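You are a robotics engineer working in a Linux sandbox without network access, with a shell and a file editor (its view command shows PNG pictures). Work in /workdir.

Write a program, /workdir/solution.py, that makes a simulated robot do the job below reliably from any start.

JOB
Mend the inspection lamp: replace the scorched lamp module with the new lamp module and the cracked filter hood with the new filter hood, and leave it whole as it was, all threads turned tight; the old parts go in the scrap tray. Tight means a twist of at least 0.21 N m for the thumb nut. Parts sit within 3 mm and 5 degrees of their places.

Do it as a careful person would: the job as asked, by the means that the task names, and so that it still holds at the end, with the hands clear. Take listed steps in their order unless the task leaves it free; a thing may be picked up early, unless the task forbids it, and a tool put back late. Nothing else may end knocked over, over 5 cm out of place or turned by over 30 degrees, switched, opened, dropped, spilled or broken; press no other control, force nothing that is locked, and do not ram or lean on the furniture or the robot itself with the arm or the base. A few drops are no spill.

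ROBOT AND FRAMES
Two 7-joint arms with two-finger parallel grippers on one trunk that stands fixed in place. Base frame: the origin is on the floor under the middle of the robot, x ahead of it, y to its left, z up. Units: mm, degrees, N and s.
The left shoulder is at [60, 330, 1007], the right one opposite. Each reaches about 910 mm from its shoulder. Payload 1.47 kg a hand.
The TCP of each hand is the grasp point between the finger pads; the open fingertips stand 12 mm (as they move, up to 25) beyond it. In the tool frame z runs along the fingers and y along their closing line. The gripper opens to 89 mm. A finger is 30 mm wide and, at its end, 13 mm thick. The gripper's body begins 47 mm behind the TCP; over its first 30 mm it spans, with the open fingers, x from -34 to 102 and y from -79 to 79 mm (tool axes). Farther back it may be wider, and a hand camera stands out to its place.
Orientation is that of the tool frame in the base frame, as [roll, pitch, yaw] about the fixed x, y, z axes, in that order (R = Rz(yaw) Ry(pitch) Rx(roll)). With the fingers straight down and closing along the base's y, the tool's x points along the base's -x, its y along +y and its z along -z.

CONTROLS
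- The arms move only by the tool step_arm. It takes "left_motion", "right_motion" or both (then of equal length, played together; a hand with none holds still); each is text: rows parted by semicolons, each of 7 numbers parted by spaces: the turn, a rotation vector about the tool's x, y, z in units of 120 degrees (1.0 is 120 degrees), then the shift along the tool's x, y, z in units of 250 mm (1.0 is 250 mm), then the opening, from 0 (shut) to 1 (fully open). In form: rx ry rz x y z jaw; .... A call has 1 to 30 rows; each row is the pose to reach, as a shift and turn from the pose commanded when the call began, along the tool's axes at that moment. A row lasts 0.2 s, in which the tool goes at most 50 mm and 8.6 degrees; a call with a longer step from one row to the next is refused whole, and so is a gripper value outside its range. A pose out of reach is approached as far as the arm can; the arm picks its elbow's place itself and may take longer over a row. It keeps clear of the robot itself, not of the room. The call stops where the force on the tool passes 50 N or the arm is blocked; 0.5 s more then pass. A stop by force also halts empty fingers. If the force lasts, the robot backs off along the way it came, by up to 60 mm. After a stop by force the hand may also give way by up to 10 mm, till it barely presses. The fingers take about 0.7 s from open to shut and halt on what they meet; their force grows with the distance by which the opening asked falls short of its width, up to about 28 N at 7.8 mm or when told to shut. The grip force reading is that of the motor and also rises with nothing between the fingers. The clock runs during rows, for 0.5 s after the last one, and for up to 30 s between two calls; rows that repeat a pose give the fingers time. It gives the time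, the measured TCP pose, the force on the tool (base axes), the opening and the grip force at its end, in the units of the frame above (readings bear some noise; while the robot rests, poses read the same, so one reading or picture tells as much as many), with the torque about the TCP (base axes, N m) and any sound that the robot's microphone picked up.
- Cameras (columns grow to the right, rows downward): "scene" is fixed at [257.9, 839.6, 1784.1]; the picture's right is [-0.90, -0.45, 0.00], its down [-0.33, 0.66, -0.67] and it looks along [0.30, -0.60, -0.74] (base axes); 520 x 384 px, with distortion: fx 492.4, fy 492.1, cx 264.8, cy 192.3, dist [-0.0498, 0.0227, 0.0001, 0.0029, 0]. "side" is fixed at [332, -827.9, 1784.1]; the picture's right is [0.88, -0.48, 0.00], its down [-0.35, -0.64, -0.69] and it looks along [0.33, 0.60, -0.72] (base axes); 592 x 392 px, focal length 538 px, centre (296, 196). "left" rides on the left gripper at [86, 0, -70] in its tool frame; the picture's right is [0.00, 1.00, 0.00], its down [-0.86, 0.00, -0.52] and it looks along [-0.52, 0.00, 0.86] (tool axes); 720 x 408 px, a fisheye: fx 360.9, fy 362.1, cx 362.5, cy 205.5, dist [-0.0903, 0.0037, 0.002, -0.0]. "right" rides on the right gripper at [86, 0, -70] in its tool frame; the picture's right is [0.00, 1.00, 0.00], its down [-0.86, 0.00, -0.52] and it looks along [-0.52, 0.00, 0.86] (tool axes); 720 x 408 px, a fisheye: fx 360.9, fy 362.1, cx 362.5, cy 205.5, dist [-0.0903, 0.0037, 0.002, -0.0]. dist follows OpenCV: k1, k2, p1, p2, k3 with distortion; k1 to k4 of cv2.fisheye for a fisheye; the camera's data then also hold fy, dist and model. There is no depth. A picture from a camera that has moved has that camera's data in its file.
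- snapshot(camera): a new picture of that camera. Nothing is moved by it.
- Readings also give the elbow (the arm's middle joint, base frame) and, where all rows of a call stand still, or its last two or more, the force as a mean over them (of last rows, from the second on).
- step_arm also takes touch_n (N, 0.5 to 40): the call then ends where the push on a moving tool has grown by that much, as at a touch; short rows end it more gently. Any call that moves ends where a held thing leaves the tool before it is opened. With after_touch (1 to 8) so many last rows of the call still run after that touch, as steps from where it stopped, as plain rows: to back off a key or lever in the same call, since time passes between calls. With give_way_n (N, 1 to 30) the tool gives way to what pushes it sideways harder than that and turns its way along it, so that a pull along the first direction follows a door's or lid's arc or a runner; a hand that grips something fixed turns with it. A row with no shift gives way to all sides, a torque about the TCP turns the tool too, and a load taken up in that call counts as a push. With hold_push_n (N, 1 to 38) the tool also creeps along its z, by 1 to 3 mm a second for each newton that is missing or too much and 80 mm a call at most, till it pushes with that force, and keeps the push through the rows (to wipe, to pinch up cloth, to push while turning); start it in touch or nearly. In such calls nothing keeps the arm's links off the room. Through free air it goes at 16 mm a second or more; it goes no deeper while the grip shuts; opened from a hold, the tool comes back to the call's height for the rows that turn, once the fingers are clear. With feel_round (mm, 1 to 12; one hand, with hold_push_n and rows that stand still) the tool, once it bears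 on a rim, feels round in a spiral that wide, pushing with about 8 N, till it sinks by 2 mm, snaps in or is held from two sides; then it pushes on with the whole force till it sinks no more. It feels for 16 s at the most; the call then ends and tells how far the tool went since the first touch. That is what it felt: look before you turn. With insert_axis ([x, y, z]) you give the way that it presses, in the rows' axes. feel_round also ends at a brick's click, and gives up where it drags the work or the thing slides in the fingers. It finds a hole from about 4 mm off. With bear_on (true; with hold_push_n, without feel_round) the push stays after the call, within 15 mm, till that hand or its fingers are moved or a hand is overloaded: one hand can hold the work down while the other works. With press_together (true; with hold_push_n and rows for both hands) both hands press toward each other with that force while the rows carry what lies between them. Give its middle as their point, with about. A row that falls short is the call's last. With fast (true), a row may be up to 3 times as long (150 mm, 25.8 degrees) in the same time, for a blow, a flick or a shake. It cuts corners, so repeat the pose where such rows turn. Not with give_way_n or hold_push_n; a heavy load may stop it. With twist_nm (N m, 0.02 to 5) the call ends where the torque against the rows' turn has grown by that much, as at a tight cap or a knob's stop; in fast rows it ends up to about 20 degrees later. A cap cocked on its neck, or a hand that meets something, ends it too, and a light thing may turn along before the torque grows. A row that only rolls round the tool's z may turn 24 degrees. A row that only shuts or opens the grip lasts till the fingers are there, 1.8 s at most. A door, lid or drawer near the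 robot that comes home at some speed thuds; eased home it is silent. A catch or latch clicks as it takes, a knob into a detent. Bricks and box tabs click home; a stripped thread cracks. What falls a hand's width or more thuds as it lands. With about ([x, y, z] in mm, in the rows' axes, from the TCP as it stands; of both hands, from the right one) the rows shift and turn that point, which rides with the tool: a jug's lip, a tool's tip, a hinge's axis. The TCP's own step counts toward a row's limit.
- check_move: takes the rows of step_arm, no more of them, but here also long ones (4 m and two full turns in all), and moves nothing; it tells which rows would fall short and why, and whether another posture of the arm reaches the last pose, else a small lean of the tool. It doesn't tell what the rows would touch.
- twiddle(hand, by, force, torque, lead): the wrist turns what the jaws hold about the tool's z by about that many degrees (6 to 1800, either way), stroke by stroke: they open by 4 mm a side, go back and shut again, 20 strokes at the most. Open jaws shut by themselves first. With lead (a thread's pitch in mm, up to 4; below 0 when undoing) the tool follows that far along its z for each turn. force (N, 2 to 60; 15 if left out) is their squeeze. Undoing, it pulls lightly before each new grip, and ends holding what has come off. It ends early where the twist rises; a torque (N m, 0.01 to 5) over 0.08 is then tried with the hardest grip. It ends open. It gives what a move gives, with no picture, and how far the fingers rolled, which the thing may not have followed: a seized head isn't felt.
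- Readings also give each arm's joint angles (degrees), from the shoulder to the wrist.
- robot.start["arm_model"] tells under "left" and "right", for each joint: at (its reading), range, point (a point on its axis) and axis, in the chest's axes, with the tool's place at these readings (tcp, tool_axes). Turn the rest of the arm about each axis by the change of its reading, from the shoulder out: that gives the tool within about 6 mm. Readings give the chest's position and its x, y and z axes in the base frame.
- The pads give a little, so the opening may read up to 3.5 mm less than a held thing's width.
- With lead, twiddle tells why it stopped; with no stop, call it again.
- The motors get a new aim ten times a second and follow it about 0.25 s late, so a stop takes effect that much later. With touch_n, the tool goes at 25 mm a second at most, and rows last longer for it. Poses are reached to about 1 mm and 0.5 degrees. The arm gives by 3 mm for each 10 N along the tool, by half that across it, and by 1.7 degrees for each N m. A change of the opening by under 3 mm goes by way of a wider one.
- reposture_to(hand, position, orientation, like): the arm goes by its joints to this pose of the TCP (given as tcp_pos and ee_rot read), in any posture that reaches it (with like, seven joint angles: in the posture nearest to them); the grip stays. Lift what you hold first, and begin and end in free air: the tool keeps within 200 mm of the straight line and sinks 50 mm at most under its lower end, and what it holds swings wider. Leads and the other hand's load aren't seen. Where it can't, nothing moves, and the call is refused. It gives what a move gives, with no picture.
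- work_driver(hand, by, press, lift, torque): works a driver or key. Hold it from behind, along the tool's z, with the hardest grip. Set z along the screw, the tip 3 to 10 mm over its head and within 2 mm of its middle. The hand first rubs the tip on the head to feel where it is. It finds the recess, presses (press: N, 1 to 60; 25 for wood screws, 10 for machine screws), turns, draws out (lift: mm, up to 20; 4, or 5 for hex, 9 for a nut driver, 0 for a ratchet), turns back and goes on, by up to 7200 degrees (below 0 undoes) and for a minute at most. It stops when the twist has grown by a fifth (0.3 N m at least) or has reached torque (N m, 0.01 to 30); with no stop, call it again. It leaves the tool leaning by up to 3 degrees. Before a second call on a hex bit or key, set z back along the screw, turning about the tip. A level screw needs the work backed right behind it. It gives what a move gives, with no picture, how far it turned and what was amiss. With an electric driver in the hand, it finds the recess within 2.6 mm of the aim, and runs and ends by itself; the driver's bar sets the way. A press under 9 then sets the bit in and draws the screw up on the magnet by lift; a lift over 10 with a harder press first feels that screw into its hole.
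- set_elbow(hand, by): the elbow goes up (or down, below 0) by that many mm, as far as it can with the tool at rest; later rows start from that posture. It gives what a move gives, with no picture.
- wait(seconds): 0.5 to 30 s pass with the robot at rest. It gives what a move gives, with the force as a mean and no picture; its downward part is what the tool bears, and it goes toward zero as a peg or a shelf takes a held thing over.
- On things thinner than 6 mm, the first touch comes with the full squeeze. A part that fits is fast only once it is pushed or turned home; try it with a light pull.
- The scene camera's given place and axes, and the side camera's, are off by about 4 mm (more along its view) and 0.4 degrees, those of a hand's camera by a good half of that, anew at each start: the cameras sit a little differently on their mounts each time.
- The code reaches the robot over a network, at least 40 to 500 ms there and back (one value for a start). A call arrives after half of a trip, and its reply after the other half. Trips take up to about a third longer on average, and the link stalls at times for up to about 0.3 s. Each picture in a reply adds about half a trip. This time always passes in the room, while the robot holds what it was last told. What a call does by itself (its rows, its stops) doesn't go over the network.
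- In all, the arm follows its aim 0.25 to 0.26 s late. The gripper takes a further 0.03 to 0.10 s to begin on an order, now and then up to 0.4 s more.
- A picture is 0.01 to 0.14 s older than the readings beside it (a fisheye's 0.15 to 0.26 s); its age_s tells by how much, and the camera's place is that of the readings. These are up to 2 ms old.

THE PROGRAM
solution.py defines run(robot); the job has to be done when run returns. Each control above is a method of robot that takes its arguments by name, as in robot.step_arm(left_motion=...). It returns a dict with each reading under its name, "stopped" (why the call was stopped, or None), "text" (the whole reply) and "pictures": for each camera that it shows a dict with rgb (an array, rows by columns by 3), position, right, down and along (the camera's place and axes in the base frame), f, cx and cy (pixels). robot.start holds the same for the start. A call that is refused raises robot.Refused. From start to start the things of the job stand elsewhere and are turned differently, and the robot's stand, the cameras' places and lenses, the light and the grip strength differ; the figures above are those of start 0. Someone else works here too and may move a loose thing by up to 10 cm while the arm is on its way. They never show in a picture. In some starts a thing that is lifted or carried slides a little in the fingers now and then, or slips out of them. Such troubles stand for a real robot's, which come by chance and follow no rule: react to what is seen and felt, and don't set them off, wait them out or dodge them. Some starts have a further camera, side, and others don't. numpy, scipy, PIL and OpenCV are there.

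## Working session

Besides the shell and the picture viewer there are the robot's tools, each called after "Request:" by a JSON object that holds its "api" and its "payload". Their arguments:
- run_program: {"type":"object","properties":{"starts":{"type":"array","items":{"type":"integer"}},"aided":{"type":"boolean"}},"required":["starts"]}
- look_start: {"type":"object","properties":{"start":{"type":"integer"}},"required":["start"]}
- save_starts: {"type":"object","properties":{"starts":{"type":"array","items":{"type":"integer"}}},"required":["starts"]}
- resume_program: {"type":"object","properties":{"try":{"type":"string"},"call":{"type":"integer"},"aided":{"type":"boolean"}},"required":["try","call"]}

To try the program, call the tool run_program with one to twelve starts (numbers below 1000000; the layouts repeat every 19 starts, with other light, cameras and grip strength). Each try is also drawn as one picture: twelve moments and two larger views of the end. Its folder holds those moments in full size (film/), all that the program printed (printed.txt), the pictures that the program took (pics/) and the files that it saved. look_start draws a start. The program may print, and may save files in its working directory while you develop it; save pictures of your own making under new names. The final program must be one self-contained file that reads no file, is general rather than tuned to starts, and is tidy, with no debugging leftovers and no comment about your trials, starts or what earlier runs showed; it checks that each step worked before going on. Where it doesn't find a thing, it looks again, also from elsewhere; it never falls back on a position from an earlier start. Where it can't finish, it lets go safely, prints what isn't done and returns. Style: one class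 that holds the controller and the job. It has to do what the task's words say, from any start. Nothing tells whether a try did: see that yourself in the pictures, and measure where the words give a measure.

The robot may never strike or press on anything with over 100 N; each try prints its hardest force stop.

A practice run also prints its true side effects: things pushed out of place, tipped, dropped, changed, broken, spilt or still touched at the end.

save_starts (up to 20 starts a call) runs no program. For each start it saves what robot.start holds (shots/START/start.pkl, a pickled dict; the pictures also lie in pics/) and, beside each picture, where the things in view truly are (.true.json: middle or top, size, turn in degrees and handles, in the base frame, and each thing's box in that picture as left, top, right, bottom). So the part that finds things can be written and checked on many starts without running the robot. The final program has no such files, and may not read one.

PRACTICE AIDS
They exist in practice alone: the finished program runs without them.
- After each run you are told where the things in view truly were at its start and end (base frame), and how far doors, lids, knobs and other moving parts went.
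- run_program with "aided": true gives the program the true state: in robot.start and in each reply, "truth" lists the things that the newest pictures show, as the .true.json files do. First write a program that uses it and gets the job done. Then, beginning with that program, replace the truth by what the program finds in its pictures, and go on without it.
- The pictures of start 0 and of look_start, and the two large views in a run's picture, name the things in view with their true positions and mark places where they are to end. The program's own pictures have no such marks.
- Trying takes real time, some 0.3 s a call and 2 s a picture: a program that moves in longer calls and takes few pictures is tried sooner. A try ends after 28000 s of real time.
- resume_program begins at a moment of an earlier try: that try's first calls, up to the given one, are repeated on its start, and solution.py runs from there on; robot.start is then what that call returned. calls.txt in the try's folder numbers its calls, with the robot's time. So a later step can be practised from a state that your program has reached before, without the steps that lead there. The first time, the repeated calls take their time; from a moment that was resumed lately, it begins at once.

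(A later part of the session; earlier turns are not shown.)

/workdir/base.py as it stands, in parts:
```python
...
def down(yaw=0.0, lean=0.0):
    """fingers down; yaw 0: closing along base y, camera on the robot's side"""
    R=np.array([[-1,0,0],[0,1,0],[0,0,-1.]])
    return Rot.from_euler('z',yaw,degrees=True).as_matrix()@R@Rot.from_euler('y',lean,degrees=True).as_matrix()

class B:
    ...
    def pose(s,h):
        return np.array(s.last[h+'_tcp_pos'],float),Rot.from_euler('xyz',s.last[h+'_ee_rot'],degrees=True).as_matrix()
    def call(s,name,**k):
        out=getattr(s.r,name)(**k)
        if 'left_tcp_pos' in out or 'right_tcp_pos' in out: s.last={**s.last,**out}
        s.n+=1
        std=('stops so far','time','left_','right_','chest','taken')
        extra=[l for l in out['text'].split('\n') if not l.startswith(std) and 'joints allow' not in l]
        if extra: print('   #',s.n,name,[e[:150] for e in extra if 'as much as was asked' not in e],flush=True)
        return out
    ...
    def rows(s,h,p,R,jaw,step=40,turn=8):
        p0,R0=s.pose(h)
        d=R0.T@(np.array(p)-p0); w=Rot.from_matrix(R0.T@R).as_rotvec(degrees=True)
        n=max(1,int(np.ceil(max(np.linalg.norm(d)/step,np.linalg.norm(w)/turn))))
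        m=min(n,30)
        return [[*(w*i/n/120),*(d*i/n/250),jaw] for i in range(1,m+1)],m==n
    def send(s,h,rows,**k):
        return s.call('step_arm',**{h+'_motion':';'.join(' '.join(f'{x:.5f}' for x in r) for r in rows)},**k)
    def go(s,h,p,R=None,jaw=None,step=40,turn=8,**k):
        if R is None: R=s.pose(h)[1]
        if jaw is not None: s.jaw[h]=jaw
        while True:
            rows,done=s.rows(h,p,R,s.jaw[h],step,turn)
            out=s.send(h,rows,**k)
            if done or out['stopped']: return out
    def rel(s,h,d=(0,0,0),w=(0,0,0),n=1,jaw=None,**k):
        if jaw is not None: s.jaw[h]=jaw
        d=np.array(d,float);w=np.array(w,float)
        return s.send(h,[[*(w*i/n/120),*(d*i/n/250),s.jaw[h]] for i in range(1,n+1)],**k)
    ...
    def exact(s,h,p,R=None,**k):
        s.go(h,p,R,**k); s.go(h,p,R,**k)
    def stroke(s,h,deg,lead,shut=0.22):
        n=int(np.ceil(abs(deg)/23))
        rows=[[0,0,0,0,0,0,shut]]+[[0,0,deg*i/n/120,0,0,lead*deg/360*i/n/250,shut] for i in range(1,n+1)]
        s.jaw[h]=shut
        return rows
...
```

```bash
cd /workdir; cat > solution.py <<'E'
import sys,os
sys.path.insert(0,'/workdir')
from base import *
def run(robot):
    b=B(robot); h='right'; b.jaw[h]=0.45
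    N=np.array([530,-183,0.])
    def sh(tag):
        M=[b.last[h+'_moment'][2]]
        for i in range(3): b.call('wait',seconds=0.5); M.append(b.last[h+'_moment'][2])
        o=b.call('snapshot',camera=h)
        y=[t['yaw'] for t in o['truth'] if t['name']=='thumb nut' and t['centre'][1]<-100]
        L=b.last; print(tag,L[h+'_ee_rot'][2],'nut',y,'Mz',M,round(np.mean(M),2),'w',L[h+'_width'],'g',L[h+'_grasp_force'],(L['stopped'] or '')[:30])
    b.rel(h,jaw=0.45); b.exact(h,N+[0,0,839],down(0))
    b.send(h,b.stroke(h,270,1.25)); b.rel(h,jaw=0.45); b.rel(h,(0,0,0),(0,0,-270),n=12)
    b.send(h,b.stroke(h,230,1.25)); b.rel(h,jaw=0.45); b.go(h,b.pose(h)[0],down(-90)); b.exact(h,N+[0,0,837],down(-90)); b.rel(h,jaw=0.0); sh('start')
    for k in range(22):
        o=b.rel(h,(0,0,0),(0,0,10 if k<3 else 4),n=3); sh('tight'); 
    b.rel(h,jaw=0.45); b.rel(h,jaw=0)
    for k in range(8):
        o=b.rel(h,(0,0,0),(0,0,-4),n=3); sh('undo'); 
    b.rel(h,jaw=0.45)
    o=b.call('twiddle',hand=h,by=360,force=25,lead=1.25,torque=0.3); sh('twiddle')
    o=b.call('twiddle',hand=h,by=120,force=40,lead=1.25,torque=0.8); sh('twiddle')
E
```

```text
(no output)
```

Request:
{"api": "resume_program", "payload": {"try": "006_start18", "call": 21, "aided": true}}

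```text
start 18: the program ran to its end; ended at 255 s after 179 calls; force stops 0; side effects: none; picture: runs/015_start18/film.png
truly, at the start (base frame, mm): filter hood middle [517.0, 180.0, 751.0], turned -129.0 degrees; lamp module middle [437.0, -188.0, 751.0], turned 71.0 degrees; thumb nut middle [530.0, 13.0, 819.0], turned -90.0 degrees; thumb nut middle [530.0, -183.0, 819.0], turned -90.0 degrees; cracked filter hood middle [530.0, -85.0, 799.0], turned -90.0 degrees; tray top [585.0, -332.0, 744.0], turned -102.0 degrees; scrap tray middle [585.0, -332.0, 752.0], turned -102.0 degrees; lamp housing middle [530.0, -85.0, 782.0], turned -90.0 degrees; lamp leaflet middle [757.0, 46.0, 873.0], turned -99.0 degrees
truly, at the end (base frame, mm): filter hood middle [517.0, 180.0, 751.0], turned -129.0 degrees; lamp module middle [437.0, -188.0, 751.0], turned 71.0 degrees; thumb nut middle [530.0, 13.0, 819.0], turned -90.0 degrees; thumb nut middle [530.0, -183.0, 819.0], turned -109.0 degrees; cracked filter hood middle [530.0, -85.0, 799.0], turned -90.0 degrees; tray top [585.0, -332.0, 744.0], turned -102.0 degrees; lamp housing middle [530.0, -85.0, 782.0], turned -90.0 degrees; scrap tray middle [585.0, -332.0, 752.0], turned -102.0 degrees; blue last forepart middle [496.0, 395.0, 751.0], turned -180.0 degrees; lamp leaflet middle [757.0, 46.0, 873.0], turned -99.0 degrees; yellow last heel middle [579.0, 485.0, 774.0], turned -180.0 degrees; green last forepart middle [502.0, 570.0, 751.0], turned -180.0 degrees; orange instep block middle [655.0, 395.0, 763.0], turned -180.0 degrees; yellow instep block middle [659.0, 480.0, 763.0], turned -180.0 degrees; orange last heel middle [686.0, 570.0, 774.0], turned -180.0 degrees
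 80.0 nut [-60.0] Mz [-0.02, -0.06, -0.06, -0.02] -0.04 w 28.7 g 27.9 
tight 69.8 nut [-70.0] Mz [-0.01, -0.04, -0.02, 0.0] -0.02 w 28.7 g 27.6 
tight 59.9 nut [-80.0] Mz [0.01, 0.02, 0.01, 0.01] 0.01 w 28.7 g 27.4 
tight 56.1 nut [-84.0] Mz [0.06, 0.02, 0.03, 0.01] 0.03 w 28.7 g 28.0 
tight 51.9 nut [-88.0] Mz [0.1, 0.07, 0.07, 0.03] 0.07 w 28.7 g 27.5 
tight 48.0 nut [-92.0] Mz [0.18, 0.02, 0.06, 0.07] 0.08 w 28.7 g 28.3 
tight 43.8 nut [-96.0] Mz [0.17, 0.07, 0.01, 0.01] 0.06 w 28.7 g 27.4 
tight 40.0 nut [-100.0] Mz [0.28, 0.1, 0.05, 0.08] 0.13 w 28.7 g 27.6 
tight 36.1 nut [-102.0] Mz [0.32, 0.08, 0.14, 0.0] 0.14 w 28.7 g 27.7 
tight 32.2 nut [-102.0] Mz [0.23, 0.05, 0.03, 0.11] 0.11 w 28.7 g 27.3 
tight 28.1 nut [-102.0] Mz [0.1, 0.08, 0.12, 0.0] 0.08 w 28.7 g 28.0 
tight 23.9 nut [-102.0] Mz [0.09, 0.14, 0.03, -0.07] 0.05 w 28.5 g 27.1 
tight 19.9 nut [-103.0] Mz [0.15, 0.14, 0.16, -0.05] 0.1 w 27.8 g 28.3 
tight 16.2 nut [-103.0] Mz [0.31, -0.02, -0.01, -0.01] 0.07 w 27.8 g 28.3 
tight 12.0 nut [-105.0] Mz [0.4, 0.04, 0.16, 0.04] 0.16 w 28.4 g 28.1 
tight 8.2 nut [-105.0] Mz [0.35, 0.13, 0.13, 0.16] 0.19 w 28.4 g 28.1 
tight 3.8 nut [-105.0] Mz [0.23, 0.18, 0.08, 0.03] 0.13 w 28.9 g 27.5 
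tight -0.1 nut [-106.0] Mz [0.27, 0.04, 0.15, 0.06] 0.13 w 28.9 g 27.9 
tight -4.2 nut [-106.0] Mz [0.24, 0.2, -0.1, -0.08] 0.06 w 28.9 g 27.1 
tight -8.3 nut [-106.0] Mz [0.06, -0.17, -0.17, -0.16] -0.11 w 28.4 g 28.3 
tight -12.1 nut [-106.0] Mz [0.11, 0.11, -0.05, -0.1] 0.02 w 28.4 g 27.4 
tight -16.2 nut [-106.0] Mz [0.29, 0.03, 0.02, 0.11] 0.11 w 28.0 g 27.8 
undo -12.2 nut [-103.0] Mz [-0.32, 0.0, -0.09, 0.02] -0.1 w 28.2 g 28.1 
undo -8.1 nut [-99.0] Mz [-0.17, 0.0, -0.12, 0.06] -0.06 w 28.2 g 28.0 
undo -4.1 nut [-95.0] Mz [-0.06, -0.01, -0.12, 0.07] -0.03 w 28.2 g 28.3 
undo -0.1 nut [-91.0] Mz [-0.07, -0.09, 0.08, -0.07] -0.04 w 28.2 g 27.6 
undo 3.7 nut [-87.0] Mz [-0.06, -0.07, -0.02, -0.02] -0.04 w 28.2 g 28.2 
undo 7.7 nut [-83.0] Mz [-0.06, -0.06, -0.01, 0.02] -0.03 w 28.2 g 27.9 
undo 11.9 nut [-79.0] Mz [-0.03, -0.01, -0.02, 0.01] -0.01 w 28.2 g 27.8 
undo 15.9 nut [-75.0] Mz [-0.04, 0.01, -0.05, -0.02] -0.02 w 28.2 g 27.8 
   # 170 twiddle ['fingers rolled: 21.0', 'strokes: 2', 'stopped: the twist at the wrist rose to the torque asked for']
twiddle -13.9 nut [-105.0] Mz [-0.02, 0.0, -0.02, -0.04] -0.02 w 41.5 g 0.0 
   # 175 twiddle ['fingers rolled: 120.0', 'strokes: 3']
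twiddle -13.8 nut [-109.0] Mz [0.02, -0.01, -0.01, 0.01] 0.0 w 42.1 g 0.1
```

```bash
mkdir -p /workdir/src; cd /workdir
cat > core0.py <<'E'
import numpy as np, cv2, pickle
from scipy.spatial.transform import Rotation as Rot
HANDS=("left","right"); SIDE={"left":1,"right":-1}
DOWN=np.diag([-1.,1,-1])
def turn(v): return Rot.from_rotvec(v,degrees=True).as_matrix()
def frame(p,R=np.eye(3)):
    T=np.eye(4); T[:3,:3]=R; T[:3,3]=p; return T
def axes(yaw,lean=0.): return turn([0,0,yaw])@DOWN@turn([0,lean,0])
def split(R):
    q=Rot.from_matrix(R@DOWN).as_quat(); yaw=np.degrees(2*np.arctan2(q[2],q[3]))
    return yaw,Rot.from_matrix(axes(yaw).T@R).as_rotvec(degrees=True)
def near(a,b,per=360): return a+per*np.round((b-a)/per)
def tip(w): return np.sqrt(55**2-(w/2-8)**2)-29.5
class C:
    def __init__(s,robot):
        s.robot=robot; s.read=dict(robot.start); s.aim={h:s.pose(h) for h in HANDS}; s.jaw={h:1. for h in HANDS}
        s.sh={h:np.array([60,330*SIDE[h],1007.]) for h in HANDS}; s.log=[]
    def pose(s,h): return frame(s.read[h+'_tcp_pos'],Rot.from_euler('xyz',s.read[h+'_ee_rot'],degrees=True).as_matrix())
    def az(s,h,p): d=p-s.sh[h]; return np.degrees(np.arctan2(d[1],d[0]))
    def stretch(s,h,T):
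        z=T[:3,2]; v=T[:3,3]-246.8*z-s.sh[h]; a=v@z
        return np.hypot(np.linalg.norm(v-a*z)-76,a)
    def play(s,h,poses,**k):
        for i in range(0,len(poses),30):
            inv=np.linalg.inv(s.aim[h]); rows=[]
            for T in poses[i:i+30]:
                D=inv@T; rows.append([*Rot.from_matrix(D[:3,:3]).as_rotvec(degrees=True)/120,*D[:3,3]/250,s.jaw[h]])
            o=s.robot.step_arm(**{h+'_motion':';'.join(' '.join(f'{x:.5f}' for x in r) for r in rows)},**k)
            s.read.update(o); M=s.pose(h)
            ex=[l[:140] for l in o['text'].split('\n') if l.startswith(('heard',h+' hand','stopped')) and 'as was asked' not in l]
            if ex: print('  #',o['time'],ex)
            if o['stopped'] or 'out of reach' in o['text']:
                s.aim[h]=M; return o
            s.aim[h]=T.copy(); s.aim[h][:3,3]+=0.3*(M[:3,3]-T[:3,3])
        return o
    def move(s,h,T,step=45,hold=0,**k):
        A=s.aim[h]; y0,t0=split(A[:3,:3]); y1,t1=split(T[:3,:3])
        y0=near(y0,s.az(h,A[:3,3])+SIDE[h]*(180+s.read[h+'_joint angles'][6]))
        y1=near(y1,s.az(h,T[:3,3])+SIDE[h]*160)
        n=int(max(np.linalg.norm(T[:3,3]-A[:3,3])/step,np.hypot(y1-y0,np.linalg.norm(t1-t0))/8))+1
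        P=[frame(A[:3,3]+u*(T[:3,3]-A[:3,3]),axes(y0+u*(y1-y0))@turn(t0+u*(t1-t0))) for u in np.arange(1,n+1)/n]
        return s.play(h,P+P[-1:]*hold,**k)
    def shift(s,h,d,**k): return s.move(h,frame(s.aim[h][:3,3]+d,s.aim[h][:3,:3]),**k)
    def grip(s,h,w): s.jaw[h]=w/89; return s.play(h,[s.aim[h]])
    def snap(s,h,tag):
        o=s.robot.snapshot(camera=h); pic=o['pictures'][h]
        s.log.append(dict(tag=tag,hand=h,pic=pic,tool=s.pose(h),width=s.read[h+'_width'],truth=o.get('truth'),time=s.read['time']))
        return o.get('truth')
E
cat > solution.py <<'E'
import sys,os
sys.path.insert(0,'/workdir')
from core0 import *
def run(robot):
    s=C(robot)
    try: job(s)
    finally: pickle.dump(s.log,open('log.pkl','wb'))
def job(s):
    seen={}
    def look(h,tag):
        for t in s.snap(h,tag):
            if 'centre' in t: seen[t['name']]=t
    for t in s.robot.start['truth']: seen[t['name']]=t
    L=np.array(seen['lamp housing']['centre'])
    park=lambda h: s.move(h,frame([350,450*SIDE[h],1060],axes(30*SIDE[h])))
    park('left')
    for h in ('right','left'):
        sd=SIDE[h]
        for dy in (230,80):
            s.move(h,frame([L[0]-90,L[1]+sd*dy,1070],axes(0)),hold=1); look(h,'survey')
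        N=np.array([L[0],L[1]+sd*98,0])
        for k in (30,120,210,300):
            s.move(h,frame(N+[0,0,890],axes(s.az(h,N)+sd*k)),hold=1); look(h,'calib')
        s.move(h,frame(N+[0,0,950],axes(s.az(h,N)+sd*30)))
        if h=='right': park(h)
    for name,w,dz in (('lamp module',31,22),('filter hood',50,16)):
        home=None
        for rep in range(5):
            t=seen[name]; c=np.array(t['centre'])
            if t['tilt']>10 or c[2]>756 or c[2]<740: print('lost',t); break
            h=min(HANDS,key=lambda h:s.stretch(h,frame(c,axes(0))))
            if s.stretch(h,frame(c,axes(0)))>625: print('far',name); break
            o='left' if h=='right' else 'right'
            if s.pose(o)[0,3]>360: s.shift(o,[0,0,60]); park(o)
            a=s.az(h,c)
            def yaw(t):
                if w==31: return a+SIDE[h]*30 if c[0]<L[0]+20 or abs(c[1]-L[1])>200 else SIDE[h]*90
                return near(t['yaw'],a+SIDE[h]*80,180)
            s.jaw[h]=(w+25)/89
            s.move(h,frame([c[0],c[1],880],axes(yaw(t))),hold=1); look(h,'hover '+name)
            for k in range(4):
                t=seen[name]; c=np.array(t['centre'])
                s.move(h,frame([c[0],c[1],800],axes(yaw(t))),hold=1); look(h,'low '+name)
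                d=np.array(seen[name]['centre'])-c
                if np.linalg.norm(d)<1.5: break
                print(s.read['time'],'MOVED',name,c,d); s.shift(h,[0,0,60]); look(h,'hover '+name); t=seen[name]; c=np.array(t['centre']); s.move(h,frame([c[0],c[1],860],axes(yaw(t))))
            s.move(h,frame(c+[0,0,dz],axes(yaw(t))),step=5,touch_n=6); s.grip(h,0)
            def rel(tag):
                look(h,'held '+name); t=seen[name]; T=s.pose(h); r=np.linalg.inv(T)@np.array([*t['centre'],1])
                print(s.read['time'],name,rep,tag,'w',s.read[h+'_width'],'rel',np.round(r[:3],1),'tilt',t['tilt'],'z',t['centre'][2])
                return s.read[h+'_width']>w-6
            T0=s.aim[h].copy()
            s.shift(h,[0,0,40],step=10); s.shift(h,[0,0,50],step=25)
            if rel('lift'):
                s.shift(h,[-30,0,0],step=15); s.shift(h,[30,0,0],step=15); s.shift(h,[0,0,0],hold=10)
                if rel('carry'):
                    s.move(h,frame(T0[:3,3]+[0,0,20],T0[:3,:3]),step=25); s.shift(h,[0,0,-25],step=3,touch_n=5)
            s.grip(h,w+20); s.move(h,frame([*T0[:2,3],900],T0[:3,:3]),hold=1); look(h,'after '+name)
E
```

```text
(no output)
```

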